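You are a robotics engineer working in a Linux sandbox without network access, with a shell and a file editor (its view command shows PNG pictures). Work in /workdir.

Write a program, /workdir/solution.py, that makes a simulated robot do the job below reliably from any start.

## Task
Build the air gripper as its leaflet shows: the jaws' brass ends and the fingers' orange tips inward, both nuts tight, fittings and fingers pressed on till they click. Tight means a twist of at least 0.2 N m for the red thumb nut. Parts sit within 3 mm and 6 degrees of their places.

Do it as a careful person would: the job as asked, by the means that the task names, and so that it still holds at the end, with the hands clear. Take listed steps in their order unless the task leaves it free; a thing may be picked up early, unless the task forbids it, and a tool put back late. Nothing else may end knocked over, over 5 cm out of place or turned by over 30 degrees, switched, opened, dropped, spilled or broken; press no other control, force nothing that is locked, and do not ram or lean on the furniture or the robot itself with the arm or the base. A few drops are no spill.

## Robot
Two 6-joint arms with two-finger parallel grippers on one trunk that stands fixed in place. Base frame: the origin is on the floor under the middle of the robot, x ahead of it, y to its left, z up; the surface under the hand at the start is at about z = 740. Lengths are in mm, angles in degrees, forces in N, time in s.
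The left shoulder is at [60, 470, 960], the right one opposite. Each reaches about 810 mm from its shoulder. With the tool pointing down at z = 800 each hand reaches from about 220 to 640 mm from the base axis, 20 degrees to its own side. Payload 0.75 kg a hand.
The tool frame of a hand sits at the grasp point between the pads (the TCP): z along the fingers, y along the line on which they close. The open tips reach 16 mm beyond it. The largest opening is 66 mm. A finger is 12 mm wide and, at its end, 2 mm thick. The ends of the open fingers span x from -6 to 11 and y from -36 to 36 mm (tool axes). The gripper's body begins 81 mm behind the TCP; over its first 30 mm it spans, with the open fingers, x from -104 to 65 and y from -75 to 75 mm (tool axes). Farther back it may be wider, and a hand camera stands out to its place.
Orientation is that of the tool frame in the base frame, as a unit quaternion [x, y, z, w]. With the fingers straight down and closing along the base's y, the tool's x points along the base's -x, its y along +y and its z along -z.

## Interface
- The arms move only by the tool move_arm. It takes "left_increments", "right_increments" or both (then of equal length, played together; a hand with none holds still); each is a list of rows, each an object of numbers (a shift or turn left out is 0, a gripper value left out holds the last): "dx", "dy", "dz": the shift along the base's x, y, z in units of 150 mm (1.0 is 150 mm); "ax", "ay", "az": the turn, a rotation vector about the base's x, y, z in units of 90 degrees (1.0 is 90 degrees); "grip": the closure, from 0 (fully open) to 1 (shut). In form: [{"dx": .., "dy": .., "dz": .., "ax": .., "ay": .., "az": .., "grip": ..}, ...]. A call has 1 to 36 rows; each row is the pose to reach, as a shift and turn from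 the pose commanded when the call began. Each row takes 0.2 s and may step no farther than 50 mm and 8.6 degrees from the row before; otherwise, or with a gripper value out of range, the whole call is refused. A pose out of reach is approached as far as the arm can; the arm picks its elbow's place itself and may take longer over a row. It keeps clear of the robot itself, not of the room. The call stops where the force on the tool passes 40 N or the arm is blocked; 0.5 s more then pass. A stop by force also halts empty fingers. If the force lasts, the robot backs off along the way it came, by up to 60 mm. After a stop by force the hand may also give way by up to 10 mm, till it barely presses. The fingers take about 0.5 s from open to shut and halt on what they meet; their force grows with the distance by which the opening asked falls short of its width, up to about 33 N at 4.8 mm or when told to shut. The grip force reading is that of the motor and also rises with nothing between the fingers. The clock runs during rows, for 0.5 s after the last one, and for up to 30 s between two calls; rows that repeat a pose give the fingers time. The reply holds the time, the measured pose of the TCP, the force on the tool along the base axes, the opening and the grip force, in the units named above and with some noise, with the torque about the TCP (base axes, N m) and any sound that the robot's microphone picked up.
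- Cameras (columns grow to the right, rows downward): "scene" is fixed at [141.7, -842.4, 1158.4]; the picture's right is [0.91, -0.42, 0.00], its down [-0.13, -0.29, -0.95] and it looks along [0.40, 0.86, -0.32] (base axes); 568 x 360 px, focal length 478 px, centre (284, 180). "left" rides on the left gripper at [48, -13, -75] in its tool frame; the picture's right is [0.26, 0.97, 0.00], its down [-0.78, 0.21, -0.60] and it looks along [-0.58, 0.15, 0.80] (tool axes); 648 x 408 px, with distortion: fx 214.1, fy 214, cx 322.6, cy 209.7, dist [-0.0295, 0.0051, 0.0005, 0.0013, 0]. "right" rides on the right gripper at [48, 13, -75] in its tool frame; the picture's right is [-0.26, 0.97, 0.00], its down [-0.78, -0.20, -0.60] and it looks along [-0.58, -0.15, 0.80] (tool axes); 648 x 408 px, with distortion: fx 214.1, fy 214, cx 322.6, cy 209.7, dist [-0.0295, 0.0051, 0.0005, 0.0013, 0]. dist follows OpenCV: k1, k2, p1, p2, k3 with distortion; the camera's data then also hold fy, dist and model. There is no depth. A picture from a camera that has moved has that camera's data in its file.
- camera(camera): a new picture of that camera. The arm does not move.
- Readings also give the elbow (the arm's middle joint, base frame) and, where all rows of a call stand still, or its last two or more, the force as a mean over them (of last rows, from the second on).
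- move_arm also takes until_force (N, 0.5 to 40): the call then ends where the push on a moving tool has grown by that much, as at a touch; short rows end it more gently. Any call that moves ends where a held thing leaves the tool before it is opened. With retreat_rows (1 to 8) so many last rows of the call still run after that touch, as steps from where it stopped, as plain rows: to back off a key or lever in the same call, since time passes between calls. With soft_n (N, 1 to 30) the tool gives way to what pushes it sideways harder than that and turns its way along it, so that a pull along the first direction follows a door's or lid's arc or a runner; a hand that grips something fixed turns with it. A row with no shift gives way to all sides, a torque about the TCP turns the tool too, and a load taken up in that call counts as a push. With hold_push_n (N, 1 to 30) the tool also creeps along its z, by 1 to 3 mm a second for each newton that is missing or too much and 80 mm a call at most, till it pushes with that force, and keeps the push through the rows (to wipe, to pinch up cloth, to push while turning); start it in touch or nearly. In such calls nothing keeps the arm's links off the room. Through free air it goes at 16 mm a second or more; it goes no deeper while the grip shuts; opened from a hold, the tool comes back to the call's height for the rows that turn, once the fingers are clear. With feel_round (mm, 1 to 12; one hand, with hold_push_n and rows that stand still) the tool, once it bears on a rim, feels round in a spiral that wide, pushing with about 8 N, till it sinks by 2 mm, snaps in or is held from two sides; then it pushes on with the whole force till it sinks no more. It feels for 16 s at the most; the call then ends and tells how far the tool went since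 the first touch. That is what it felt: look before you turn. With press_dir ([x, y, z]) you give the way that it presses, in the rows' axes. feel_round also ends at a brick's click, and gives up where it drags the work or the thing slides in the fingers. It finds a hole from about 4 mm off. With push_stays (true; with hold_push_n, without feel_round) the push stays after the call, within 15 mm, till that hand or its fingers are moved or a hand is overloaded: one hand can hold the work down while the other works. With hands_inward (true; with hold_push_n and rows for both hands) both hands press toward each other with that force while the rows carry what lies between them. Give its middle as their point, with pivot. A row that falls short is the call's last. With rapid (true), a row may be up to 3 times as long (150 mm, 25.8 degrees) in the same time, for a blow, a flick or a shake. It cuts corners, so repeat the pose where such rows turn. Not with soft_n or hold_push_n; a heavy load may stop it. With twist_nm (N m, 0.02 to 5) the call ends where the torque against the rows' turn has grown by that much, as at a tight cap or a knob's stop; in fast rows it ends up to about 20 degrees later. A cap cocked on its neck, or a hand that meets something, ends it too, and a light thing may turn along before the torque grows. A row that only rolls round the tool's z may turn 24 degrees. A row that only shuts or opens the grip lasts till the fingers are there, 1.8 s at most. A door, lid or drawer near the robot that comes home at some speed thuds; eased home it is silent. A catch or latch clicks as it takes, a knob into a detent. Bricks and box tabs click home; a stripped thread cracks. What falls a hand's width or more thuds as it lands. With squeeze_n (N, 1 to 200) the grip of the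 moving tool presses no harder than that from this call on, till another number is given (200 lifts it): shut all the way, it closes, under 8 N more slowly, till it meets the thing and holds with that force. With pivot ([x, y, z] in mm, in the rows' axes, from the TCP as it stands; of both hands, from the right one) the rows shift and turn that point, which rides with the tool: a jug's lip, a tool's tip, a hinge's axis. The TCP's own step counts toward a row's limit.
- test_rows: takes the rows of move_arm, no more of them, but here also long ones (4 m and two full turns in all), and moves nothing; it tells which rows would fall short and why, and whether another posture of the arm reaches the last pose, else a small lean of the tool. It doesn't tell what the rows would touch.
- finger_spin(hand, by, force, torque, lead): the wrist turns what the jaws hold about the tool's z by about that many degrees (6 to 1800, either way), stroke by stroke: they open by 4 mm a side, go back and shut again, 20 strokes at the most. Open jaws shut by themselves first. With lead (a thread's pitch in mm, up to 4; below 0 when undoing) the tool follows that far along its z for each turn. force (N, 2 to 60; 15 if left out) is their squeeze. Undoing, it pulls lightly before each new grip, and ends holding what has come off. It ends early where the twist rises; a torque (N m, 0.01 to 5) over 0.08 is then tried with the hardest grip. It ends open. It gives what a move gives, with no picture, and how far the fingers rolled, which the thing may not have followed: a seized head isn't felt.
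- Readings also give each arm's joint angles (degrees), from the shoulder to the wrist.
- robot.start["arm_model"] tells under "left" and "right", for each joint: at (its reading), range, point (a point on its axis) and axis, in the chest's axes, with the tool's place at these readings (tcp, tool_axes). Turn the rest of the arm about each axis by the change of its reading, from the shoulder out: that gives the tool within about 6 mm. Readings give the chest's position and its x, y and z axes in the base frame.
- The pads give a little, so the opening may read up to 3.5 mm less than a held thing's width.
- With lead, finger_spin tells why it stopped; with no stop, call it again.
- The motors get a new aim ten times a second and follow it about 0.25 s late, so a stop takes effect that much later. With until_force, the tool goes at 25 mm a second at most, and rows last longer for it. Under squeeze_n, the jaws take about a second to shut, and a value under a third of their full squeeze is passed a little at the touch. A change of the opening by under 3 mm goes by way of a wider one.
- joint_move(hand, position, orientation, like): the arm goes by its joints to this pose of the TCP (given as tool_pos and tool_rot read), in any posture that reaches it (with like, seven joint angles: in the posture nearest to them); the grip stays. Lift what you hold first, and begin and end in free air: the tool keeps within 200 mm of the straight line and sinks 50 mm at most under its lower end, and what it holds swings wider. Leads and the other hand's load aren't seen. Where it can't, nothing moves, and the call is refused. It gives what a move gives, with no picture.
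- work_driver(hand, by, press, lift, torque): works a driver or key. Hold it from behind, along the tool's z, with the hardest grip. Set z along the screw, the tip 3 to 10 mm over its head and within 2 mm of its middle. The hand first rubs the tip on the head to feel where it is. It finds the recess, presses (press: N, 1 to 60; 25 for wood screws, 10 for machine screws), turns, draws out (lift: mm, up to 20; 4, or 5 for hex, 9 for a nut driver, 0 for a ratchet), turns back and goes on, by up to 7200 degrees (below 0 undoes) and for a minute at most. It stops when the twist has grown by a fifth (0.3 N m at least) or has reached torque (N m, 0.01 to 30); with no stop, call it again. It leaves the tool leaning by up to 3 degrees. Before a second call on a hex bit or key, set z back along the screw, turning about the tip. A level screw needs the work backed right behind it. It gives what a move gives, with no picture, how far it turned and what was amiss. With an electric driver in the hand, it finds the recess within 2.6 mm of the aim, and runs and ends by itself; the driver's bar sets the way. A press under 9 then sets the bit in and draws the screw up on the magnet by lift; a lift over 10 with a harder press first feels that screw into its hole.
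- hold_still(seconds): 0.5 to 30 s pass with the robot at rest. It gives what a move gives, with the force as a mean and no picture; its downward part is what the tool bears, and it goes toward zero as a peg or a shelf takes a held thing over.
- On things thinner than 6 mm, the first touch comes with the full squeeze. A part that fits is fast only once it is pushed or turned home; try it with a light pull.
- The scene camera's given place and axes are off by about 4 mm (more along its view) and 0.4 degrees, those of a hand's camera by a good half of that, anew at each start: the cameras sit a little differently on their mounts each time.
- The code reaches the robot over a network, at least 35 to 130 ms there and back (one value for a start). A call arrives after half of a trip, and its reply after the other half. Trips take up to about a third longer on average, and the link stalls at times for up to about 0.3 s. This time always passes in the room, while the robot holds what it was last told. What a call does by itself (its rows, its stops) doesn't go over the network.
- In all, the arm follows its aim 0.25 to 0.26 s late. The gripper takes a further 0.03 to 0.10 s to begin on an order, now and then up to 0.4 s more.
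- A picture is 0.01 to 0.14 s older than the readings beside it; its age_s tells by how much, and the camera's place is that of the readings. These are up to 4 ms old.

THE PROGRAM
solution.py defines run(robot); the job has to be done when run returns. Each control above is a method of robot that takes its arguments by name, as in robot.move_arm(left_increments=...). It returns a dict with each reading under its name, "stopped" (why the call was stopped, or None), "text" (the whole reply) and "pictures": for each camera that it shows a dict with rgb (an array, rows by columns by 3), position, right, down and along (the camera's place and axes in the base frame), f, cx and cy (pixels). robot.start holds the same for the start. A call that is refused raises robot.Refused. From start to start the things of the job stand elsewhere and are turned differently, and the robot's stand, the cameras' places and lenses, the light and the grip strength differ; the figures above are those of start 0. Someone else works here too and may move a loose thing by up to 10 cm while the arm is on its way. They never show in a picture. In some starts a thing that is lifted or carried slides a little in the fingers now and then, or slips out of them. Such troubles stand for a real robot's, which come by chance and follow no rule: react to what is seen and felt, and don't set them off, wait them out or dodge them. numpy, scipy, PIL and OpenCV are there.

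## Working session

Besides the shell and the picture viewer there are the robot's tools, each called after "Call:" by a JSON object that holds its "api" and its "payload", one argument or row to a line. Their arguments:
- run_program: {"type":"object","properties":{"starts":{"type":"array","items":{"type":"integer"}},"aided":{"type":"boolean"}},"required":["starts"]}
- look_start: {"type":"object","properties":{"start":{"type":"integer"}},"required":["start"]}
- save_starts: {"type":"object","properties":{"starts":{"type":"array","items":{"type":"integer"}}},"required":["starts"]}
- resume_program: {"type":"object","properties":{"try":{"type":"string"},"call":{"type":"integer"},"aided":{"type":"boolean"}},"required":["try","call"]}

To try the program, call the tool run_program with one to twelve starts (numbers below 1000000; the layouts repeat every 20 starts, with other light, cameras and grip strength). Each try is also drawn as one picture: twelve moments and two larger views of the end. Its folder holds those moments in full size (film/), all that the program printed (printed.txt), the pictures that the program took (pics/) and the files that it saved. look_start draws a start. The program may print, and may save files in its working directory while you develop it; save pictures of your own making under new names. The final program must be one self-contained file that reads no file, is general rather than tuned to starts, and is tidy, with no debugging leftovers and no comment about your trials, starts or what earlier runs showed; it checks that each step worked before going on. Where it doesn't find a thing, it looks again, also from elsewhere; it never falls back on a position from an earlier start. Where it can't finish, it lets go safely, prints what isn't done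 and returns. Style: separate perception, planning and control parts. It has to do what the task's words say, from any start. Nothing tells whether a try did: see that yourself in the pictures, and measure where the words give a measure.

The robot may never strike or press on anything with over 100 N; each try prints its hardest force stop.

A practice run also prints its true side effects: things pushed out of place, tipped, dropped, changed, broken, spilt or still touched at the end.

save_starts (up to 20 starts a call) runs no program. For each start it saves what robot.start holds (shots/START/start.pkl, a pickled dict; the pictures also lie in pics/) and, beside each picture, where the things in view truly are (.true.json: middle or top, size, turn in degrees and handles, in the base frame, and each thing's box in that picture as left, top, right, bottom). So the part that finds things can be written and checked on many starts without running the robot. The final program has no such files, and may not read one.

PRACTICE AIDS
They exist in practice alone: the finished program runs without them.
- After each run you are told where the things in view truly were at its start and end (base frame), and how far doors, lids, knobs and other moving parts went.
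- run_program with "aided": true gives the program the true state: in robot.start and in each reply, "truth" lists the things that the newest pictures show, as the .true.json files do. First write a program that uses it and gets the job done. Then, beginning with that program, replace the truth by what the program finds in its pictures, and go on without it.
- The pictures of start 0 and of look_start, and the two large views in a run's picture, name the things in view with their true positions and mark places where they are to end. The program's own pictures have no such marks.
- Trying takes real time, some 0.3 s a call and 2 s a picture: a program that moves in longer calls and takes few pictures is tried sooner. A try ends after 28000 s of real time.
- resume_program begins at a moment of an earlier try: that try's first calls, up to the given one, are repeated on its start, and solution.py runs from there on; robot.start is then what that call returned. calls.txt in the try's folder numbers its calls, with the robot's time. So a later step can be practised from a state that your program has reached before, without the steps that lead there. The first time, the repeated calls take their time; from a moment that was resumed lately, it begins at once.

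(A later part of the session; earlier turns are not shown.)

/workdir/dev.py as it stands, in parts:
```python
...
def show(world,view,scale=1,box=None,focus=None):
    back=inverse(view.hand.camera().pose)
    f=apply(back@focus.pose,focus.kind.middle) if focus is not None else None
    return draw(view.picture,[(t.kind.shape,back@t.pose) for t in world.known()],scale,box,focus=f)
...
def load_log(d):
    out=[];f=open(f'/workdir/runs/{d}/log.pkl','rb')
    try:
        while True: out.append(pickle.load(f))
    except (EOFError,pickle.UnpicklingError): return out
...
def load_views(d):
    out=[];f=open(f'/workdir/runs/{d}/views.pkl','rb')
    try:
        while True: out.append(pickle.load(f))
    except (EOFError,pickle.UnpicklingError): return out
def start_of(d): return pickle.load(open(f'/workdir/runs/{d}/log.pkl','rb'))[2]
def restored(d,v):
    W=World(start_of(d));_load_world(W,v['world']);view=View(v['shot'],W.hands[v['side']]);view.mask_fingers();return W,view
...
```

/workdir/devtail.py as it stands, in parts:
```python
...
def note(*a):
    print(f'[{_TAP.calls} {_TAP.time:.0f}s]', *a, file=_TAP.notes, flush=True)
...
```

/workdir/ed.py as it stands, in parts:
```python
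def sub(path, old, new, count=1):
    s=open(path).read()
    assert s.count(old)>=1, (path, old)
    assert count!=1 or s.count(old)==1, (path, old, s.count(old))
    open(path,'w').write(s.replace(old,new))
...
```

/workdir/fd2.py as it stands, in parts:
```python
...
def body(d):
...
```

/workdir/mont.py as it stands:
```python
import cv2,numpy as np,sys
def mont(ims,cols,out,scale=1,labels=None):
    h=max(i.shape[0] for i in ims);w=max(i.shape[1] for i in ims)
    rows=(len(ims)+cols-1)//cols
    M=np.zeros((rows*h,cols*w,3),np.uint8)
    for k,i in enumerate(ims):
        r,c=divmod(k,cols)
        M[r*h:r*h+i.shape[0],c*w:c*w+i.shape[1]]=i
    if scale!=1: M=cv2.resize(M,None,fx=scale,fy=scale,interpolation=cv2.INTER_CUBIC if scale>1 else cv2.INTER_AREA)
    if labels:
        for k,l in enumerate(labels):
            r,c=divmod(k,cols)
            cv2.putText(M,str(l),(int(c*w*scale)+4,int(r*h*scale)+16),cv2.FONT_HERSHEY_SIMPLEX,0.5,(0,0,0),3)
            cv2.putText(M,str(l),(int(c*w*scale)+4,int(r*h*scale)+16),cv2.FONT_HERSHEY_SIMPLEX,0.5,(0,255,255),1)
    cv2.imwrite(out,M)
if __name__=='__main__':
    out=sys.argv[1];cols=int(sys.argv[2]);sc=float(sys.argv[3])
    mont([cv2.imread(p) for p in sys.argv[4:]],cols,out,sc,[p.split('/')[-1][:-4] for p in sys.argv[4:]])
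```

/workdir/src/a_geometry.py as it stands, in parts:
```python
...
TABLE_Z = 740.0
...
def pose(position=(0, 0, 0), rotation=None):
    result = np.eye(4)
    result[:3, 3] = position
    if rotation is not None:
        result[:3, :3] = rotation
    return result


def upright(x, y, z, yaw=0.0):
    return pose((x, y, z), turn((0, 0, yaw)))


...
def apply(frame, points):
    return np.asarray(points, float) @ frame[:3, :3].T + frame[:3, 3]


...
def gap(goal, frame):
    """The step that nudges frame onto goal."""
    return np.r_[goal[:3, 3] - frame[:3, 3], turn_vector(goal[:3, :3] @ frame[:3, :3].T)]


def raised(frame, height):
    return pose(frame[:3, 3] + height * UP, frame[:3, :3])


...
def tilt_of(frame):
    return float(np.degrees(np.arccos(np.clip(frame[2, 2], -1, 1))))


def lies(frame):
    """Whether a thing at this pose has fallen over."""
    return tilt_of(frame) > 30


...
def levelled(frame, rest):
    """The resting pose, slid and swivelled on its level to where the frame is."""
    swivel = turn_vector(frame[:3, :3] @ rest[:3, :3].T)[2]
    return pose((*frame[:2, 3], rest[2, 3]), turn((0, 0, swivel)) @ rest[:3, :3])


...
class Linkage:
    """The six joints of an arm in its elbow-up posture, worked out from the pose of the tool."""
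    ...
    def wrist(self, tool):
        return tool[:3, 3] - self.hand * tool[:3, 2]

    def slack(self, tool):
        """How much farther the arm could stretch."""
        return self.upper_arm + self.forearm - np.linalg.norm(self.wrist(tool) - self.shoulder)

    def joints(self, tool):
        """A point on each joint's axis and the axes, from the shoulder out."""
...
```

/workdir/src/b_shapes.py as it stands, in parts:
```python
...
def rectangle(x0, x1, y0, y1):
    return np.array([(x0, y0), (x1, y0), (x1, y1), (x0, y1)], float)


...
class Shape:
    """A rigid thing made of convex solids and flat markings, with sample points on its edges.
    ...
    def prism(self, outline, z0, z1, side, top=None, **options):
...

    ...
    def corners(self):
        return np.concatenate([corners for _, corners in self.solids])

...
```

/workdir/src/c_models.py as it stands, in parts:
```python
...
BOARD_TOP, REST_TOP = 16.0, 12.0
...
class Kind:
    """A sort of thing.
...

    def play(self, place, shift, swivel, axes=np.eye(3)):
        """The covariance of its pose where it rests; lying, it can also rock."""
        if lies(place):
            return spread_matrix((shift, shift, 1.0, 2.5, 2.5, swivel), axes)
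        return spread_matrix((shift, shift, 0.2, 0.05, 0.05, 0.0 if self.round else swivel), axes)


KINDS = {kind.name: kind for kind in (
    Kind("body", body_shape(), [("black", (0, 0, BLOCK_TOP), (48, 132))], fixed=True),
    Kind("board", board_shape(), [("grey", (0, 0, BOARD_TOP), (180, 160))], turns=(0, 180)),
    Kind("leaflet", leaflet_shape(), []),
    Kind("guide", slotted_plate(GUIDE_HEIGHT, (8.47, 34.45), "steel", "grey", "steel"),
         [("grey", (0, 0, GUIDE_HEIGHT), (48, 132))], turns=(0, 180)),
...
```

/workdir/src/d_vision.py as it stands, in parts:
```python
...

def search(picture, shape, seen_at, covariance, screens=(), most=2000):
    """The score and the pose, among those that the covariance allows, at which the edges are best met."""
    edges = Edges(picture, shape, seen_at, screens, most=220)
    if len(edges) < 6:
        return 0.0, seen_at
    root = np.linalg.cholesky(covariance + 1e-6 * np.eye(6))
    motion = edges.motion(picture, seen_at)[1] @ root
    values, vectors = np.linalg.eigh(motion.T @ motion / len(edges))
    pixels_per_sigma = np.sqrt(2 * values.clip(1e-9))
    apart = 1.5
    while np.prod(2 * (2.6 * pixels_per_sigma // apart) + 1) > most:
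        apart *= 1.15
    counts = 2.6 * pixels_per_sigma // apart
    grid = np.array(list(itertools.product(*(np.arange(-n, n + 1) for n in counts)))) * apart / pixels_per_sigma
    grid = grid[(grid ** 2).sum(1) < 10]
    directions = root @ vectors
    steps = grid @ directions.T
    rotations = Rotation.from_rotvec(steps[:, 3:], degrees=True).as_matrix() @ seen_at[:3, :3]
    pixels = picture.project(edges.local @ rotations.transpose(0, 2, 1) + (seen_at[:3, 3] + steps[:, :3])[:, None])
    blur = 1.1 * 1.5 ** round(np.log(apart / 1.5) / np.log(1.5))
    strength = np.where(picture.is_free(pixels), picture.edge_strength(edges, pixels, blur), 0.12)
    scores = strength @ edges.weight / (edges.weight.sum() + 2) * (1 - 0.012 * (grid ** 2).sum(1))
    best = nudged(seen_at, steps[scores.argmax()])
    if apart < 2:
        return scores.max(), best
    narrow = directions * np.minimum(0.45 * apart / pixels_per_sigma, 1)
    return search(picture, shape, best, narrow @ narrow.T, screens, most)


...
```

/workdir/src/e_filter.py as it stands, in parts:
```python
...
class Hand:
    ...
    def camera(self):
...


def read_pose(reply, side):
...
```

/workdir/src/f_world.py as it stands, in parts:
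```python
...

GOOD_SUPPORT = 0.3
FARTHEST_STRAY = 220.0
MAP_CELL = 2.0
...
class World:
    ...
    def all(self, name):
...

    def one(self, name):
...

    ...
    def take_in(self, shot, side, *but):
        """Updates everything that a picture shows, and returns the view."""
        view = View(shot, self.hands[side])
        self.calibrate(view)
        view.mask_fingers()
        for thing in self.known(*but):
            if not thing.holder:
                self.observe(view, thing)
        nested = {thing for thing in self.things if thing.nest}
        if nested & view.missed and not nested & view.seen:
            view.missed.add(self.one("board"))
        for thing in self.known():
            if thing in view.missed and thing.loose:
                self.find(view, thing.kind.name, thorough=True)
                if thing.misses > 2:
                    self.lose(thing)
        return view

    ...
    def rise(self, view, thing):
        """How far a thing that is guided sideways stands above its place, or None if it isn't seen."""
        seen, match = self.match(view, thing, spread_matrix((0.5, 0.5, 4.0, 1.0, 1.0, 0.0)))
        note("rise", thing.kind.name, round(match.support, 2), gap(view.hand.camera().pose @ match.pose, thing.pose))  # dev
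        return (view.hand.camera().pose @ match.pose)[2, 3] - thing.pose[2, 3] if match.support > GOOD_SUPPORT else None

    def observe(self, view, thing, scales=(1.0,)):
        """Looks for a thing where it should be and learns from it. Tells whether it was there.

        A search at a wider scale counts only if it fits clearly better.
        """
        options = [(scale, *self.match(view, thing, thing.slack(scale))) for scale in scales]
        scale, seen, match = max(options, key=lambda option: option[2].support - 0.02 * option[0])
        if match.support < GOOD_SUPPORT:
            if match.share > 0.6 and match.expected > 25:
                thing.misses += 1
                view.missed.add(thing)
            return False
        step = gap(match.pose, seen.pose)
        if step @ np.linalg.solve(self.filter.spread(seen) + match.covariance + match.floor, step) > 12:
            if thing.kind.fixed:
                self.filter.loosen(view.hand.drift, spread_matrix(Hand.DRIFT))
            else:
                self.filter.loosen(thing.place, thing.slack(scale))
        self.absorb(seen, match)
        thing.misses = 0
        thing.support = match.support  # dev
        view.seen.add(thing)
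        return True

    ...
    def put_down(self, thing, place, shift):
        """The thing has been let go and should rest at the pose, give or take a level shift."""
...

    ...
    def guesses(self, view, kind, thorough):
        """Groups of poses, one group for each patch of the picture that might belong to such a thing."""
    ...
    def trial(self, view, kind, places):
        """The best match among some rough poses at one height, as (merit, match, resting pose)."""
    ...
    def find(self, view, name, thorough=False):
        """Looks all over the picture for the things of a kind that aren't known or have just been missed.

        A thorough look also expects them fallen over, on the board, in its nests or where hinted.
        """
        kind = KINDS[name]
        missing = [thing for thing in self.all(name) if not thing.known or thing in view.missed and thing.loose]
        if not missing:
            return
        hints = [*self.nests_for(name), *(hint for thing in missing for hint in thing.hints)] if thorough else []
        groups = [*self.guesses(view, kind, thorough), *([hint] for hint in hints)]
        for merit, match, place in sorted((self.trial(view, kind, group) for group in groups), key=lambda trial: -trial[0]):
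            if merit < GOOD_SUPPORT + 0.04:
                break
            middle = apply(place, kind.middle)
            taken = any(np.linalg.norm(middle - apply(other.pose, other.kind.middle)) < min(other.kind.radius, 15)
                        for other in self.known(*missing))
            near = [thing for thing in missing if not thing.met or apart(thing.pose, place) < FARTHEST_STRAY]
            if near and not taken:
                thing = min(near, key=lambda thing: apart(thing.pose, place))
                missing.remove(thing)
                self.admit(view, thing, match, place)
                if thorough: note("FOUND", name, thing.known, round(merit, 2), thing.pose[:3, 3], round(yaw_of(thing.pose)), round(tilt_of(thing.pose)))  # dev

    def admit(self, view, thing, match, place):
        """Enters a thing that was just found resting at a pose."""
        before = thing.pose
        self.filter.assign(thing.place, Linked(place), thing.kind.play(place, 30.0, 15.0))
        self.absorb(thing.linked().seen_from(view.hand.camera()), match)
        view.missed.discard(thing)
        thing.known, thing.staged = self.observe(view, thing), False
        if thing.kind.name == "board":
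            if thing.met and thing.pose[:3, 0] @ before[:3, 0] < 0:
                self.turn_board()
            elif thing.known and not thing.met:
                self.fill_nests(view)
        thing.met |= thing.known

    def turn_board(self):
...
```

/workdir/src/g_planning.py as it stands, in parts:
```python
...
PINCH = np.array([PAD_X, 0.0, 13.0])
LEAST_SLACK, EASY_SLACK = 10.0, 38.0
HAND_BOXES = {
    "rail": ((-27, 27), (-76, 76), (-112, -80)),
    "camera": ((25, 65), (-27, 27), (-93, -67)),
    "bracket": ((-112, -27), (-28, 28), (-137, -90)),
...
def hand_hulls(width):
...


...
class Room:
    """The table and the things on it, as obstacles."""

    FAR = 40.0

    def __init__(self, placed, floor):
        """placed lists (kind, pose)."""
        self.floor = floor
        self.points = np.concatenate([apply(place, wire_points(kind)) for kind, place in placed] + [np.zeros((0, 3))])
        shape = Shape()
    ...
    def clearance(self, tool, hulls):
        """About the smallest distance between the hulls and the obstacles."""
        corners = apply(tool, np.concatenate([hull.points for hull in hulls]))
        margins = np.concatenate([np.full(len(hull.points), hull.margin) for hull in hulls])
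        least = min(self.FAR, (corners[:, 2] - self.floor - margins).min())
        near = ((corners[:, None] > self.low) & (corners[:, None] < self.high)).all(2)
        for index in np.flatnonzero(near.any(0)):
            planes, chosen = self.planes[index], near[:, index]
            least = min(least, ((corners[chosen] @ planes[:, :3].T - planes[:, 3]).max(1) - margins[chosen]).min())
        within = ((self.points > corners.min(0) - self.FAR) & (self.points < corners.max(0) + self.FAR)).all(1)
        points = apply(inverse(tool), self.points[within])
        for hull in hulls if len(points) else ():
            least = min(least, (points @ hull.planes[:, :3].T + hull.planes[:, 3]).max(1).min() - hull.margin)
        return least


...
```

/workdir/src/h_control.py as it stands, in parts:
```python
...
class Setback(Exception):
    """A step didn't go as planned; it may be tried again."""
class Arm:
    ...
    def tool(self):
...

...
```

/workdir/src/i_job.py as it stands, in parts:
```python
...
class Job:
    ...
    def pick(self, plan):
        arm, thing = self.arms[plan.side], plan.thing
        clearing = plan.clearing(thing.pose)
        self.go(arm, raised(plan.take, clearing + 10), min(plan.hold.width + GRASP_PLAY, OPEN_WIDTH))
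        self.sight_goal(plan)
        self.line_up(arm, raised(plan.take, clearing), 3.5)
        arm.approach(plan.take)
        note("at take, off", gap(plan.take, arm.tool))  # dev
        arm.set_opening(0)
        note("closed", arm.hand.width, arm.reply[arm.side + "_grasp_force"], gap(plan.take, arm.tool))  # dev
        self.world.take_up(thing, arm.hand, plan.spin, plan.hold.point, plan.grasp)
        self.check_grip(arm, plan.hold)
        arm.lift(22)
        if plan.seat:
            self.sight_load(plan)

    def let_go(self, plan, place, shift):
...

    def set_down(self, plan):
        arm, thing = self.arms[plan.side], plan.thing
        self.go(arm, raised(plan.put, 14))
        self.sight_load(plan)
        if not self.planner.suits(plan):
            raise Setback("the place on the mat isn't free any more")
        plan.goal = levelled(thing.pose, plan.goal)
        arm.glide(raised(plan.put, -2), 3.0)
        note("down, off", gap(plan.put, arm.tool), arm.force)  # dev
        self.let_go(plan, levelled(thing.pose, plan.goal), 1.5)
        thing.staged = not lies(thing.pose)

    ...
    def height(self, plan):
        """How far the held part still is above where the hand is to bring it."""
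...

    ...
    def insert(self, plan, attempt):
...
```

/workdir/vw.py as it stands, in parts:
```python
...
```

```bash
cd /workdir && cat > t20.py <<'E'
from dev import *
out=pickle.load(open('runs/017_start24/body.pkl','rb'));st=start_of('017_start24')
import collections;C=collections.Counter();B=[];OK=[];J=[]
for side,T,txt in out:
    lk=Linkage(st,side)
    m=re.search(r"\(row (\d+): ([^;]*);",txt)
    C[m.group(2) if m else txt[:30]]+=1
    if not m: OK.append((side,T)); continue
    n=int(m.group(1))
    if 'body' in m.group(2) and n>5: B.append((side,raised(T,150-5*(n-5)+2.5)))
    if 'joint 2' in m.group(2) and n>5: J.append((side,raised(T,150-5*(n-5)+2.5)))
print(C)
for side,T in J:
    lk=Linkage(st,side);p,_=lk.joints(T);print('j2',np.degrees(np.arcsin((p[2]-p[0])[2]/lk.upper_arm)).round(1),end='; ')
print()
pickle.dump((B,OK),open('/tmp/b.pkl','wb'))
for side,T in sorted(B,key=lambda b:b[1][2,3])[::3]:
    lk=Linkage(st,side);print(side[0],'tcp',T[:3,3].round(),'mid',(T[:3,3]-100*T[:3,2]).round(),'wrist',lk.wrist(T).round(),'x',T[:3,0].round(1))
E
python3 t20.py
```

```text
Counter({'every row is in reach': 382, "the arm would meet the robot's body": 151, 'the arm would meet the other arm': 79, 'joint 6 at its end (1 is at the shoulder)': 41, 'the arm is stretched': 27, 'joint 5 at its end (1 is at the shoulder)': 18, 'joint 3 at its end (1 is at the shoulder)': 1, 'joint 2 at its end (1 is at the shoulder)': 1})

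l tcp [242. 188. 761.] mid [232. 189. 860.] wrist [222. 191. 959.] x [-1.   0.1 -0.1]
l tcp [247. 212. 768.] mid [245. 169. 858.] wrist [243. 127. 948.] x [0.  0.9 0.4]
l tcp [284.  -6. 778.] mid [249. -23. 871.] wrist [215. -39. 963.] x [0.8 0.4 0.4]
l tcp [243. -77. 781.] mid [208. -67. 874.] wrist [173. -57. 967.] x [-0.9  0.2 -0.4]
l tcp [237. 327. 784.] mid [202. 316. 877.] wrist [168. 306. 970.] x [0.9 0.3 0.4]
l tcp [238. 100. 790.] mid [235.  91. 890.] wrist [232.  83. 989.] x [0.3 1.  0.1]
r tcp [ 235. -286.  795.] mid [ 237. -292.  895.] wrist [ 239. -297.  995.] x [-0.4  0.9  0.1]
l tcp [319. 147. 802.] mid [263. 139. 884.] wrist [207. 131. 967.] x [0.8 0.1 0.6]
r tcp [229. -89. 806.] mid [229. -89. 906.] wrist [ 229.  -89. 1005.] x [-0.2 -1.   0. ]
r tcp [234. -11. 806.] mid [221. -39. 901.] wrist [209. -67. 996.] x [-0.4 -0.9 -0.3]
r tcp [ 247. -156.  809.] mid [ 183. -155.  886.] wrist [ 119. -154.  963.] x [-0.8  0.  -0.6]
r tcp [ 226. -232.  811.] mid [ 228. -239.  910.] wrist [ 230. -246. 1010.] x [ 0.3 -1.  -0.1]
l tcp [253. 282. 811.] mid [197. 259. 891.] wrist [142. 236. 971.] x [0.7 0.3 0.6]
r tcp [ 216. -115.  816.] mid [ 216. -115.  916.] wrist [ 216. -115. 1015.] x [ 0.7 -0.7  0. ]
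l tcp [225. -42. 821.] mid [221.  -6. 914.] wrist [ 216.   31. 1006.] x [-0.1  0.9 -0.4]
r tcp [210. -46. 824.] mid [142. -34. 896.] wrist [ 74. -21. 968.] x [-0.7  0.1 -0.7]
r tcp [ 217. -333.  826.] mid [ 189. -309.  918.] wrist [ 160. -285. 1011.] x [-0.7  0.6 -0.4]
r tcp [218.  -7. 831.] mid [220. -42. 924.] wrist [ 223.  -76. 1018.] x [ 0.1 -0.9 -0.3]
r tcp [ 211. -216.  835.] mid [ 258. -268.  907.] wrist [ 305. -319.  978.] x [-0.5  0.5  0.7]
r tcp [209. -73. 836.] mid [204. -68. 935.] wrist [ 198.  -62. 1035.] x [-0.7  0.7 -0.1]
r tcp [183. -64. 838.] mid [265. -71. 894.] wrist [347. -79. 951.] x [-0.6  0.1  0.8]
r tcp [ 185. -126.  839.] mid [166. -55. 906.] wrist [147.  17. 973.] x [ 0.2 -0.6  0.7]
r tcp [ 169. -213.  840.] mid [ 121. -160.  910.] wrist [  74. -108.  980.] x [ 0.5 -0.5  0.7]
l tcp [209. 358. 840.] mid [219. 370. 939.] wrist [ 229.  381. 1037.] x [-0.7 -0.7  0.2]
l tcp [206. 219. 840.] mid [206. 232. 939.] wrist [ 205.  245. 1038.] x [ 0.  -1.   0.1]
r tcp [ 201. -273.  840.] mid [ 201. -273.  940.] wrist [ 201. -273. 1040.] x [-0.1 -1.   0. ]
l tcp [190. 117. 840.] mid [190. 117. 940.] wrist [ 190.  117. 1040.] x [0.8 0.6 0. ]
r tcp [ 177. -308.  840.] mid [ 177. -308.  940.] wrist [ 177. -308. 1040.] x [-0.2 -1.   0. ]
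l tcp [207. 125. 840.] mid [207. 125. 940.] wrist [ 207.  125. 1040.] x [-0.2  1.   0. ]
l tcp [189. 227. 840.] mid [189. 227. 940.] wrist [ 189.  227. 1040.] x [0.9 0.4 0. ]
l tcp [203. 170. 841.] mid [210. 181. 940.] wrist [ 216.  192. 1039.] x [ 0.5  0.8 -0.1]
r tcp [ 194. -404.  841.] mid [ 253. -383.  918.] wrist [ 313. -363.  996.] x [-0.7 -0.3  0.6]
r tcp [165. -12. 842.] mid [ 93.  33. 894.] wrist [ 21.  78. 947.] x [-0.4  0.3 -0.9]
l tcp [198.  -1. 842.] mid [226.  45. 926.] wrist [ 255.   90. 1011.] x [-0.4 -0.7  0.5]
l tcp [194. 269. 843.] mid [224. 306. 930.] wrist [ 254.  344. 1018.] x [-0.5 -0.7  0.5]
r tcp [ 198. -249.  843.] mid [ 234. -224.  933.] wrist [ 269. -199. 1023.] x [-0.7 -0.5  0.4]
r tcp [ 192. -282.  844.] mid [ 167. -255.  936.] wrist [ 141. -227. 1029.] x [ 0.6 -0.7  0.4]
r tcp [ 169. -206.  844.] mid [ 100. -203.  915.] wrist [  30. -199.  987.] x [-0.7  0.  -0.7]
r tcp [197. -97. 844.] mid [ 200. -121.  941.] wrist [ 203. -146. 1038.] x [-0.1  1.   0.2]
r tcp [ 194. -122.  845.] mid [ 190. -104.  943.] wrist [ 186.  -86. 1041.] x [ 0.2 -1.   0.2]
r tcp [ 192. -107.  845.] mid [ 217. -138.  937.] wrist [ 242. -170. 1028.] x [ 0.6 -0.7 -0.4]
r tcp [ 181. -311.  846.] mid [ 181. -311.  946.] wrist [ 181. -311. 1045.] x [-1.   0.1  0. ]
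r tcp [ 192. -308.  846.] mid [ 191. -308.  946.] wrist [ 191. -308. 1045.] x [-0.6 -0.8 -0. ]
r tcp [182. -35. 846.] mid [180. -32. 946.] wrist [ 178.  -29. 1045.] x [-0.5  0.9 -0. ]
r tcp [172. -39. 846.] mid [166. -70. 941.] wrist [ 159. -100. 1036.] x [-0.2 -0.9 -0.3]
r tcp [ 186. -222.  846.] mid [ 179. -208.  945.] wrist [ 172. -195. 1043.] x [-0.5  0.9 -0.2]
l tcp [173. 339. 846.] mid [150. 333. 943.] wrist [ 127.  327. 1040.] x [-0.9 -0.2 -0.2]
r tcp [ 168. -343.  853.] mid [ 134. -269.  910.] wrist [ 101. -195.  968.] x [ 0.2 -0.5  0.8]
r tcp [ 197. -184.  857.] mid [ 159. -110.  913.] wrist [122. -35. 968.] x [ 0.3 -0.5  0.8]
l tcp [204.  30. 867.] mid [120.  12. 918.] wrist [ 37.  -6. 969.] x [0.5 0.1 0.9]
r tcp [ 169. -378.  897.] mid [ 149. -328.  982.] wrist [ 129. -279. 1066.] x [ 0.3 -0.8  0.5]
```

```bash
cd /workdir && cat > t21.py <<'E'
from dev import *
B,OK=pickle.load(open('/tmp/b.pkl','rb'))
P=np.concatenate([h.points for h in hand_hulls(40)])
def d(T,a,b,P):
    q=apply(T,P); return np.hypot(np.maximum(q[:,0]-a,0),np.maximum(q[:,2]-b,0)).min()
from scipy.optimize import least_squares,minimize
for name,PP in (('hull',P),('few',np.array([(0,0,0),(-75,0,-110),(45,0,-80),(0,60,-95),(0,-60,-95.)]))):
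    r=least_squares(lambda p:[d(T,p[0],p[1],PP)-p[2] for s,T in B],[170,770,55],loss='soft_l1');a,b,m=r.x
    res=np.array([d(T,a,b,PP) for s,T in B]);ok=np.array([d(T,a,b,PP) for s,T in OK])
    print(name,r.x,np.percentile(res,[0,5,25,50,75,95,100]),np.percentile(ok,[0,2,5,10,25,50]))
    for (s,T),x in zip(B,res):
        if x>m+15: print(s,T[:3,3],T[:3,2].round(1),T[:3,0].round(1),x)
L=load_log('016_start32')
for l in L[1:]:
    if l[3] in (85,106,123): print(l[3],d(read_pose(l[2],'right'),a,b,PP))
E
python3 t21.py
```

```text
hull [170.9 793.7  32.6] [19.1 21.8 28.7 33.  34.7 41.6 88.8] [ 0.  18.1 21.5 31.  46.6 68.8]
right [ 173.5 -410.   890.7] [-0.1  0.  -1. ] [ 1.  -0.1 -0.1] 80.46545699190794
left [201.8 410.4 871.2] [-0.4 -0.5 -0.8] [-0.5 -0.6  0.6] 64.22565373155471
right [ 169.3 -377.7  897.1] [ 0.2 -0.5 -0.8] [ 0.3 -0.8  0.5] 88.8326803907629
right [ 179.8 -313.4  853.6] [-0.4  0.7 -0.6] [-0.3  0.6  0.8] 48.38598906056484
few [177.4 791.4  53.7] [ 26.5  43.8  50.5  53.8  56.5  65.6 105.7] [19.3 39.8 49.3 56.9 71.2 93. ]
right [ 173.5 -410.   890.7] [-0.1  0.  -1. ] [ 1.  -0.1 -0.1] 99.33343382485145
left [201.8 410.4 871.2] [-0.4 -0.5 -0.8] [-0.5 -0.6  0.6] 83.48339430445222
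right [ 169.3 -377.7  897.1] [ 0.2 -0.5 -0.8] [ 0.3 -0.8  0.5] 105.68073579299539
85 43.124478869922676
106 70.71319030296011
123 60.18928050074857
```

```bash
cd /workdir && python3 - <<'E'
import json,glob
for s in (0,4):
    for f in glob.glob(f'shots/{s}/pics/*.true.json')[:1]:
        for t in json.load(open(f))['things']:
            if 'rest' in t['name'] or 'cover' in t['name']: print(t)
E
cat > t22.py <<'E'
"""False candidates of the thorough search in recorded views; true ones for lying things."""
from dev import *
import collections
res=collections.defaultdict(list)
for run,step in (('016_start24',3),('016_start33',3),('016_start32',3),('015_start119',8)):
    V=load_views(run)
    for v in V[4::step]:
        W,view=restored(run,v)
        for name in ('fitting','sensor','nut','piston','jaw','finger'):
            kind=KINDS[name]
            for g in W.guesses(view,kind,True):
                merit,match,place=W.trial(view,kind,g)
                if merit<0.2: continue
                m=apply(place,kind.middle)
                tr=[t for t in v['truth']]
                near=min(tr,key=lambda t:np.linalg.norm(m-t['centre'])) if tr else None
                print(run[-3:],v['call'],name,round(merit,2),m.round(),round(tilt_of(place)),near and (near['name'],round(np.linalg.norm(m-near['centre'])),near['tilt']),flush=True)
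E
time timeout 560 python3 t22.py > /tmp/t22.txt; wc -l /tmp/t22.txt; sort -k4 -n -r /tmp/t22.txt | head -70
```

```text
{'name': 'blue cover plate', 'centre': [494.0, -328.0, 754.0], 'size': [132.0, 48.0, 5.0], 'yaw': -81.0, 'tilt': 0, 'foot_top_z': [752.0, 757.0], 'box': [315, 283, 398, 336]}
{'name': 'plate rest', 'centre': [494.0, -328.0, 746.0], 'size': [100.0, 60.0, 12.0], 'yaw': -81.0, 'tilt': 0, 'foot_top_z': [740.0, 752.0], 'box': [318, 297, 382, 339]}
{'name': 'blue cover plate', 'centre': [543.0, -308.0, 754.0], 'size': [132.0, 48.0, 5.0], 'yaw': -99.0, 'tilt': 0, 'foot_top_z': [752.0, 757.0], 'box': [304, 203, 350, 227]}
74 /tmp/t22.txt
t33 71 finger 0.56 [ 263. -181.  750.] 90 ('gripper finger', 3, 90)
t33 48 finger 0.47 [ 263. -181.  750.] 90 ('gripper finger', 3, 90)
t24 12 finger 0.46 [ 664. -158.  766.] 0 ('gripper finger', 2, 0)
t24 104 sensor 0.44 [ 445. -321.  746.] 87 ('yellow sensor', 2, 90)
t24 182 piston 0.42 [262. -87. 757.] 0 ('gripper piston', 2, 0)
t24 182 piston 0.42 [262. -87. 757.] 0 ('gripper piston', 2, 0)
t33 71 finger 0.36 [ 248. -180.  766.] 180 ('gripper finger', 23, 90)
t24 104 fitting 0.36 [ 439. -286.  747.] 90 ('air fitting', 1, 90)
t24 74 fitting 0.35 [ 450. -268.  747.] 90 ('air fitting', 0, 90)
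t24 74 fitting 0.35 [ 450. -268.  747.] 90 ('air fitting', 0, 90)
t33 71 finger 0.34 [ 260. -186.  751.] 72 ('gripper finger', 4, 90)
t33 48 finger 0.33 [ 263. -186.  755.] 90 ('gripper finger', 7, 90)
t33 48 finger 0.33 [ 263. -186.  755.] 90 ('gripper finger', 7, 90)
t24 39 jaw 0.33 [ 720. -293.  753.] 90 ('sliding jaw', 101, 0)
t24 74 jaw 0.32 [ 351. -248.  755.] 0 ('jaw guide', 9, 0)
t24 33 fitting 0.32 [ 461. -284.  747.] 90 ('air fitting', 1, 90)
t24 33 fitting 0.32 [ 461. -284.  747.] 90 ('air fitting', 1, 90)
t24 33 fitting 0.32 [ 461. -284.  747.] 90 ('air fitting', 1, 90)
t24 33 fitting 0.32 [ 461. -284.  747.] 90 ('air fitting', 1, 90)
t33 30 jaw 0.31 [ 800. -468.  755.] 0 ('sliding jaw', 206, 0)
t24 12 jaw 0.31 [299.  33. 750.] 117 ('yellow sensor', 30, 0)
t33 71 finger 0.3 [ 226. -180.  750.] 90 ('gripper finger', 36, 90)
t33 48 finger 0.3 [ 226. -180.  750.] 90 ('gripper finger', 36, 90)
t33 138 jaw 0.29 [238. -64. 755.] 0 ('gripper piston', 74, 0)
t24 82 fitting 0.29 [ 454. -270.  747.] 90 ('air fitting', 5, 90)
t24 60 fitting 0.29 [ 455. -271.  747.] 90 ('air fitting', 5, 90)
t33 100 jaw 0.28 [ 399. -260.  748.] 93 ('jaw guide', 19, 0)
t24 82 fitting 0.28 [ 453. -270.  747.] 90 ('air fitting', 4, 90)
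t33 71 finger 0.27 [ 263. -187.  755.] 90 ('gripper finger', 7, 90)
t24 74 jaw 0.27 [ 443. -268.  750.] 117 ('air fitting', 7, 90)
t24 74 jaw 0.27 [ 345. -246.  750.] 117 ('jaw guide', 7, 0)
t24 39 jaw 0.27 [ 723. -292.  750.] 117 ('sliding jaw', 105, 0)
t24 104 piston 0.27 [ 451. -308.  753.] 90 ('yellow sensor', 15, 90)
t33 48 jaw 0.25 [ 288. -191.  748.] 93 ('gripper finger', 27, 90)
t33 48 finger 0.25 [ 245. -186.  766.] 180 ('gripper finger', 24, 90)
t24 74 jaw 0.25 [ 356. -271.  750.] 117 ('jaw guide', 20, 0)
t24 74 jaw 0.25 [ 351. -237.  748.] 93 ('jaw guide', 15, 0)
t24 27 fitting 0.25 [ 466. -285.  747.] 90 ('air fitting', 6, 90)
t24 27 fitting 0.25 [ 466. -284.  747.] 90 ('air fitting', 6, 90)
t33 71 jaw 0.24 [ 609. -481.  755.] 0 ('sliding jaw', 114, 0)
t33 71 finger 0.24 [ 238. -180.  766.] 0 ('gripper finger', 29, 90)
t33 71 finger 0.24 [ 238. -180.  766.] 0 ('gripper finger', 29, 90)
t33 48 jaw 0.24 [ 281. -191.  748.] 93 ('gripper finger', 21, 90)
t33 48 jaw 0.24 [ 251. -187.  753.] 90 ('gripper finger', 12, 90)
t33 100 fitting 0.24 [ 439. -389.  747.] 90 ('blue cover plate', 15, 6)
t24 27 fitting 0.24 [ 466. -285.  747.] 90 ('air fitting', 6, 90)
t33 84 jaw 0.23 [370.  68. 764.] 93 ('air fitting', 7, 0)
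t33 56 jaw 0.23 [401.  -4. 764.] 93 ('red thumb nut', 20, 0)
t33 48 jaw 0.23 [ 282. -193.  753.] 90 ('gripper finger', 22, 90)
t33 48 jaw 0.23 [ 274. -183.  748.] 93 ('gripper finger', 12, 90)
t33 48 jaw 0.23 [ 252. -183.  748.] 93 ('gripper finger', 11, 90)
t33 48 jaw 0.23 [ 251. -183.  748.] 93 ('gripper finger', 11, 90)
t24 194 jaw 0.23 [ 349. -227.  750.] 117 ('jaw guide', 26, 0)
t33 48 jaw 0.22 [ 273. -187.  750.] 117 ('gripper finger', 11, 90)
t33 48 jaw 0.22 [ 258. -188.  753.] 90 ('gripper finger', 7, 90)
t33 30 jaw 0.22 [405.   4. 766.] 117 ('red thumb nut', 18, 0)
t33 106 jaw 0.22 [ 535. -377.  753.] 90 ('plate rest', 25, 0)
t24 74 jaw 0.22 [ 350. -254.  753.] 90 ('jaw guide', 6, 0)
t24 182 sensor 0.22 [266. -88. 762.] 180 ('gripper piston', 8, 0)
t24 182 sensor 0.22 [255. -87. 762.] 0 ('gripper piston', 7, 0)
t24 131 jaw 0.22 [ 535. -280.  748.] 93 ('plate rest', 29, 0)
t24 104 piston 0.22 [ 454. -305.  750.] 111 ('yellow sensor', 19, 90)
t33 56 jaw 0.21 [405.  51. 764.] 93 ('air fitting', 33, 0)
t33 48 jaw 0.21 [ 511. -317.  748.] 93 ('plate rest', 42, 0)
t33 48 jaw 0.21 [ 276. -188.  750.] 117 ('gripper finger', 15, 90)
t33 118 jaw 0.21 [376.  -6. 771.] 0 ('red thumb nut', 22, 0)
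t33 106 fitting 0.21 [ 540. -394.  747.] 90 ('plate rest', 41, 0)
t33 100 jaw 0.21 [ 543. -391.  750.] 117 ('plate rest', 39, 0)
t24 74 jaw 0.21 [ 349. -238.  753.] 90 ('jaw guide', 15, 0)
t24 74 jaw 0.21 [ 336. -234.  748.] 93 ('jaw guide', 21, 0)Traceback (most recent call last):
  File "/workdir/t22.py", line 12, in <module>
    merit,match,place=W.trial(view,kind,g)
                      ~~~~~~~^^^^^^^^^^^^^
  File "/workdir/src/f_world.py", line 277, in trial
    starts.append((*search(view.picture, kind.shape, seen.pose, covariance, screens, 700), covariance, place))
                    ~~~~~~^^^^^^^^^^^^^^^^^^^^^^^^^^^^^^^^^^^^^^^^^^^^^^^^^^^^^^^^^^^^^^^
  File "/workdir/src/d_vision.py", line 202, in search
    return search(picture, shape, best, narrow @ narrow.T, screens, most)
  File "/workdir/src/d_vision.py", line 202, in search
    return search(picture, shape, best, narrow @ narrow.T, screens, most)
  File "/workdir/src/d_vision.py", line 202, in search
    return search(picture, shape, best, narrow @ narrow.T, screens, most)
  [Previous line repeated 986 more times]
  File "/workdir/src/d_vision.py", line 196, in search
    strength = np.where(picture.is_free(pixels), picture.edge_strength(edges, pixels, blur), 0.12)
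                                                 ~~~~~~~~~~~~~~~~~~~~~^^^^^^^^^^^^^^^^^^^^^
  File "/workdir/src/d_vision.py", line 120, in edge_strength
    return slope / (slope + 0.12) * self.sides_agree(edges, pixels, [1.8 + 0.45 * blur])
                                    ~~~~~~~~~~~~~~~~^^^^^^^^^^^^^^^^^^^^^^^^^^^^^^^^^^^^
  File "/workdir/src/d_vision.py", line 107, in sides_agree
    inner, outer = (np.max([self.likeness(stuffs, pixels + sign * offset * edges.normal) for offset in offsets], 0)
    ^^^^^^^^^^^^
  File "/workdir/src/d_vision.py", line 107, in <genexpr>
    inner, outer = (np.max([self.likeness(stuffs, pixels + sign * offset * edges.normal) for offset in offsets], 0)
                            ~~~~~~~~~~~~~^^^^^^^^^^^^^^^^^^^^^^^^^^^^^^^^^^^^^^^^^^^^^^^
  File "/workdir/src/d_vision.py", line 101, in likeness
    spots = np.clip(np.round(pixels).astype(int), 0, self.size - 1)
    return _wrapfunc(a, 'clip', a_min, a_max, out=out, **kwargs)
    return bound(*args, **kwds)
    if type(min) is int and min <= np.iinfo(a.dtype).min:
                                   ~~~~~~~~^^^^^^^^^
RecursionError: maximum recursion depth exceeded

real	8m48.221s
user	8m29.669s
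sys	0m3.164s
```

```bash
cd /workdir && cat > t23.py <<'E'
from dev import *
for run,calls,name in (('016_start33',(50,56,84,63),'finger'),('016_start24',(54,66,76,88,43),'fitting'),('016_start24',(167,),'nut')):
    for v in load_views(run):
        if v['call'] in calls:
            W,view=restored(run,v)
            t=min(W.all(name),key=lambda t:np.linalg.norm(t.pose[:3,3]-view.hand.tool().pose[:3,3]))
            for sc in (1,4):
                seen,m=W.match(view,t,t.slack(sc));print(run,v['call'],sc,round(m.support,2),round(m.share,2),round(m.expected),gap(view.hand.camera().pose@m.pose,t.pose))
E
python3 t23.py; python3 vw.py 016_start33 2.5 95 50 56 63
```

```text
016_start33 50 1 0.05 1.0 131 [-0.1  0.2 -0.1 -1.6 -0.4  0.2]
016_start33 50 4 0.07 1.0 126 [-0.6  2.8  0.2 -1.6 -0.9  8.4]
016_start33 56 1 0.01 0.98 134 [-1.2  0.8 -1.2 -0.6 -3.5 -0.3]
016_start33 56 4 0.02 0.74 94 [-10.8   9.6  -0.8  -0.4  -2.   -5. ]
016_start33 63 1 0.43 1.0 78 [-0.4 -0.  -0.2  0.7  1.3  0.1]
016_start33 63 4 0.43 1.0 83 [-0.7 -0.   0.4  0.8  1.6  0.2]
016_start33 84 1 0.07 1.0 131 [-0.4  0.3 -0.4  0.2 -1.  -0. ]
016_start33 84 4 0.08 1.0 123 [-1.6  0.4  0.4  0.7 -1.3  1.2]
016_start24 43 1 0.34 0.87 48 [ 1.9  5.2 -0.1  0.  -1.  -2. ]
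016_start24 43 4 0.35 0.87 48 [ 2.   5.2 -0.3  0.2 -0.6 -2. ]
016_start24 54 1 0.23 1.0 52 [ 0.2 -1.7 -0.7  0.1  0.5  6.2]
016_start24 54 4 0.26 1.0 52 [ 1.6  1.1 -0.8  0.2  0.4  0.1]
016_start24 66 1 0.23 1.0 52 [-1.4 -2.4 -1.  -0.8 -1.2  4.6]
016_start24 66 4 0.25 1.0 52 [ 1.7  3.3 -0.3 -0.1 -0.1 -7.3]
016_start24 76 1 0.25 1.0 53 [ 1.2  1.8 -0.8 -1.4 -2.3 -4.9]
016_start24 76 4 0.25 1.0 53 [ 1.2  2.1 -0.3 -0.6 -0.8 -5.7]
016_start24 88 1 0.26 1.0 52 [-1.3 -2.2 -0.6 -0.4 -0.7  4. ]
016_start24 88 4 0.27 1.0 52 [ 1.5  3.8 -0.1 -0.5 -0.7 -7.8]
016_start24 167 1 0.21 1.0 90 [-0.  -0.3  0.2 -0.   0.   0. ]
016_start24 167 4 0.2 1.0 90 [ 0.  -0.3  0.2 -0.   0.   0. ]
```

View /workdir/v/a.png

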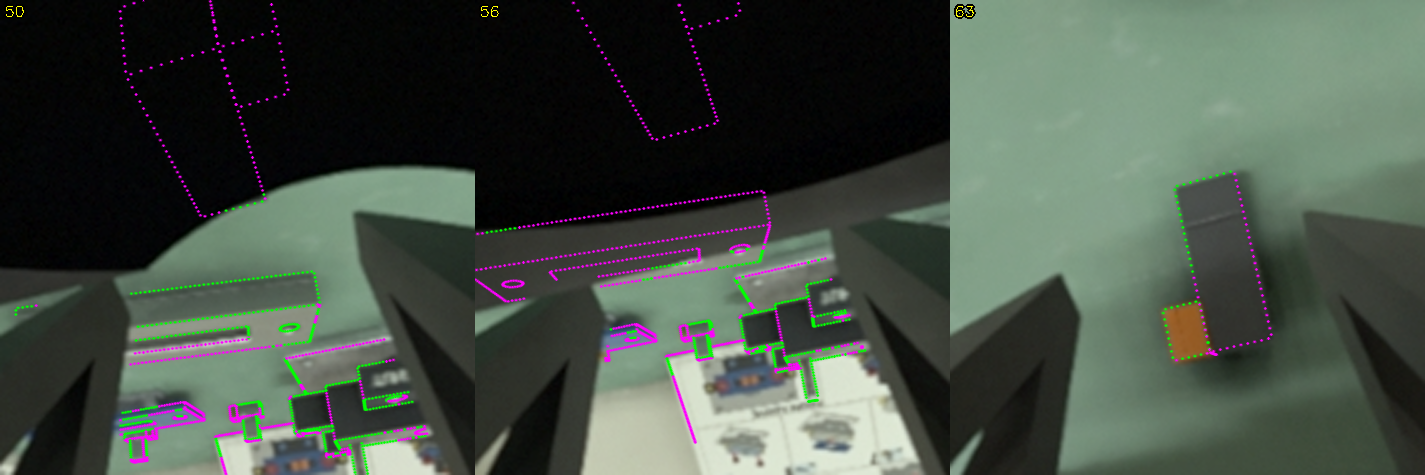

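```bash
cd /workdir && cp -r src old/src_016 && cat > /tmp/e1.py <<'E'
import sys; sys.path.insert(0,'/workdir')
from ed import *
sub(D,'''def search(picture, shape, seen_at, covariance, screens=(), most=2000):
    """The score and the pose, among those that the covariance allows, at which the edges are best met."""''','''def search(picture, shape, seen_at, covariance, screens=(), most=2000, rounds=5):
    """The score and the pose, among those that the covariance allows, at which the edges are best met.

    Each round searches a finer grid round the best pose of the round before.
    """''')
sub(D,'''    if apart < 2:
        return scores.max(), best''','''    if spacing < 2 or rounds == 1:
        return scores.max(), best''')
sub(D,'''    apart = 1.5
    while np.prod(2 * (2.6 * pixels_per_sigma // apart) + 1) > most:
        apart *= 1.15
    counts = 2.6 * pixels_per_sigma // apart
    grid = np.array(list(itertools.product(*(np.arange(-n, n + 1) for n in counts)))) * apart / pixels_per_sigma''','''    spacing = 1.5
    while np.prod(2 * (2.6 * pixels_per_sigma // spacing) + 1) > most:
        spacing *= 1.15
    counts = 2.6 * pixels_per_sigma // spacing
    grid = np.array(list(itertools.product(*(np.arange(-n, n + 1) for n in counts)))) * spacing / pixels_per_sigma''')
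sub(D,'blur = 1.1 * 1.5 ** round(np.log(apart / 1.5) / np.log(1.5))','blur = 1.1 * 1.5 ** min(round(np.log(spacing / 1.5) / np.log(1.5)), 7)')
sub(D,'''np.minimum(0.45 * apart / pixels_per_sigma, 1)
    return search(picture, shape, best, narrow @ narrow.T, screens, most)''','''np.minimum(0.45 * spacing / pixels_per_sigma, 1)
    return search(picture, shape, best, narrow @ narrow.T, screens, most, rounds - 1)''')
sub(C,'''    Kind("guide", slotted''','''    Kind("rest", Shape().prism(rectangle(-30, 30, -50, 50), 0, REST_TOP / 2, "steel", edges=()), []),
    Kind("guide", slotted''')
sub(C,'''    def play(self, place,''','''    def least_support(self, place):
        """The share of its edges that must show. A lying fitting is nearly all bare steel, which mirrors the mat."""
        return 0.21 if self.name == "fitting" and lies(place) else 0.3

    def play(self, place,''')
sub(F,'GOOD_SUPPORT = 0.3\n','')
sub(F,'''            if not thing.holder:
                self.observe(view, thing)
        nested''','''            if not thing.holder and thing.kind.shape.rows:
                self.observe(view, thing)
        nested''')
sub(F,'''        return (view.hand.camera().pose @ match.pose)[2, 3] - thing.pose[2, 3] if match.support > GOOD_SUPPORT else None''','''        if match.support < thing.kind.least_support(thing.pose):
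            return None
        return (view.hand.camera().pose @ match.pose)[2, 3] - thing.pose[2, 3]''')
sub(F,'if match.support < GOOD_SUPPORT:','if match.support < thing.kind.least_support(thing.pose):')
sub(F,'''            if merit < GOOD_SUPPORT + 0.04:
                break
''','''            if merit < kind.least_support(place) + 0.04:
                continue
''')
sub(F,'''        thing.met |= thing.known
''','''        if thing.kind.name == "cover" and thing.known and not thing.met:
            self.put_down(self.one("rest"), levelled(thing.pose, upright(0, 0, TABLE_Z)), 0.0)
            self.one("rest").known = True
        thing.met |= thing.known
''')
sub(G,'''LEAST_SLACK, EASY_SLACK = 10.0, 38.0
''','''LEAST_SLACK, EASY_SLACK = 10.0, 38.0
LEAST_ELBOW_RISE = 52.0
STAND_EDGE, STAND_BERTH = np.array([171.0, 794.0]), 38.0
''')
sub(G,'''    """The table and the things on it, as obstacles."""''','''    """The table, the things on it and the robot's stand, as obstacles."""''')
sub(G,'''        least = min(self.FAR, (corners[:, 2] - self.floor - margins).min())
''','''        off_stand = np.linalg.norm(np.maximum(corners[:, ::2] - STAND_EDGE, 0), axis=1) - STAND_BERTH
        least = min(self.FAR, (corners[:, 2] - self.floor - margins).min(), (off_stand - margins).min())
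''')
sub(I,'''        note("at take, off", gap(plan.take, arm.tool))  # dev
''','''        note("at take, off", gap(plan.take, arm.tool))  # dev
        if np.linalg.norm(gap(plan.take, arm.tool)[:3]) > 10:
            raise Setback("the hand doesn't get to the part")
''')
sub(I,'''        self.let_go(plan, levelled(thing.pose, plan.goal), 1.5)''','''        if self.height(plan) > 10:
            raise Setback("the part doesn't get down to the mat")
        self.let_go(plan, levelled(thing.pose, plan.goal), 1.5)''')
E
python3 /tmp/e1.py; cat ed.py; cat > t24.py <<'E'
from dev import *
st=start_of('016_start24');lk=Linkage(st,'left')
for l in load_log('016_start24')[1:]:
    if l[3] in (175,176,177):
        T=read_pose(l[2],'left');p,_=lk.joints(T);print(l[2]['left_joint angles'],l[2]['left_elbow'],p[2]-p[0],lk.slack(T),tilt_of(T))
print(lk.upper_arm,lk.forearm)
for run in ('015_start101','015_start109','015_start119','014_start0'):
    L=load_log(run)[1:]
    print(run,[max(l[2][s+'_joint angles'][1] for l in L) for s in ('left','right')])
E
python3 t24.py
```

```text
def sub(path, old, new, count=1):
    s=open(path).read()
    assert s.count(old)>=1, (path, old)
    assert count!=1 or s.count(old)==1, (path, old, s.count(old))
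    open(path,'w').write(s.replace(old,new))
def between(path, a, b, new):
    s=open(path).read();i=s.index(a);j=s.index(b,i) if b else len(s)
    open(path,'w').write(s[:i]+new+s[j:])
A,B,C,D,E,F,G,H,I=['/workdir/src/'+n+'.py' for n in 'a_geometry b_shapes c_models d_vision e_filter f_world g_planning h_control i_job'.split()]
[68.5, 57.2, 0.0, 41.0, -3.5, 77.2, 9.6] [163.8, 205.2, 1074.6] [ 104.1 -264.7  112.6] 20.353217706277746 174.14970366866686
[66.0, 69.6, 0.0, 16.7, 2.5, 91.4, 7.2] [185.6, 196.2, 1010.1] [ 122.6 -275.4   51.7] 0.570170532690895 176.54567362164187
[66.0, 71.5, 0.0, 13.2, 2.7, 93.3, 7.2] [184.7, 194.2, 997.4] [ 122.6 -275.7   50.5] -0.22774521703445316 176.67605462489223
305.8798129985043 299.9899664988815
015_start101 [58.2, 67.9]
015_start109 [58.6, 62.6]
015_start119 [57.5, 68.4]
014_start0 [30.2, 58.4]
```

```bash
cd /workdir && cat t18.py; cat t4.py
```

```text
from t4 import *
rng=np.random.default_rng(int(sys.argv[1]));W=world_of(0);name=sys.argv[2]
for t in W.all('jaw')+W.all('finger')+W.all('cover'): t.known=False
t=W.all(name)[0];t.known=True;P=Planner(W);bad=[];n=0;hard=0
while n<130:
    x,y=rng.uniform(560,760),rng.uniform(-420,-100);a=rng.uniform(-180,180)
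    L=upright(720,-110,740) if rng.random()<.7 else upright(670,0,740,-5)
    W.one('leaflet').place.value=L;q=apply(inverse(L),(x,y,740))
    if (q[0]>-32 and abs(q[1])<245) or (x<615 and y>-235): continue
    t.place.value=upright(x,y,740,a);n+=1;p=P.to_mat(t)
    if not p: bad.append(f"({x:.0f},{y:.0f},{a%90:.0f},L{L[0,3]:.0f})")
    elif slack_of(W,p)<15: hard+=1
print(name,n,len(bad),hard,' '.join(bad))
from dev import *
LEAF={0:(719,-88,0),1:(711,-75,-1),2:(724,-114,1),3:(708,-100,1),4:(715,-90,-1),5:(716,-127,1),6:(730,-103,-1),7:(730,-123,0),8:(723,-128,-2),9:(718,-128,-1),10:(726,-119,0),16:(661,-15,1),19:(676,11,-9)}
def world_of(s):
    st=pickle.load(open(f'shots/{s}/start.pkl','rb'));W=World(st);tr=truth_of(s);x,y,a=LEAF.get(s,(720,-110,0))
    for n,T in tr+[('body',upright(525,-120,740)),('leaflet',upright(x,y,740,a))]:
        t=[t for t in W.all(n) if not t.known][0];t.place.value=T;t.known=True
    return W
def lean_of(p): return f"{p.side[0]}{p.lean}{chr(42)*p.hold.skewed}/{p.cost:.0f}" if p else "NONE"
def slack_of(W,p): return W.hands[p.side].linkage.slack(p.take) if p else 0
if __name__=='__main__':
  for s in map(int,sys.argv[1:]):
    W=world_of(s);P=Planner(W);out=[];t0=time.time();seats=seats_in_order(W.one('body'))
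    for name,k in (('jaw',7),('finger',12)):
        for t in W.all(name):
            now=P.to_mat(t);L=Planner(W,seats[:k]);later=L.to_mat(t)
            out.append(f"{name[:3]}({t.pose[0,3]:.0f},{t.pose[1,3]:.0f}) {lean_of(now)} s{slack_of(W,now):.0f} | {lean_of(later)} s{slack_of(W,later):.0f};")
    print(s,' '.join(out),round(time.time()-t0))
```

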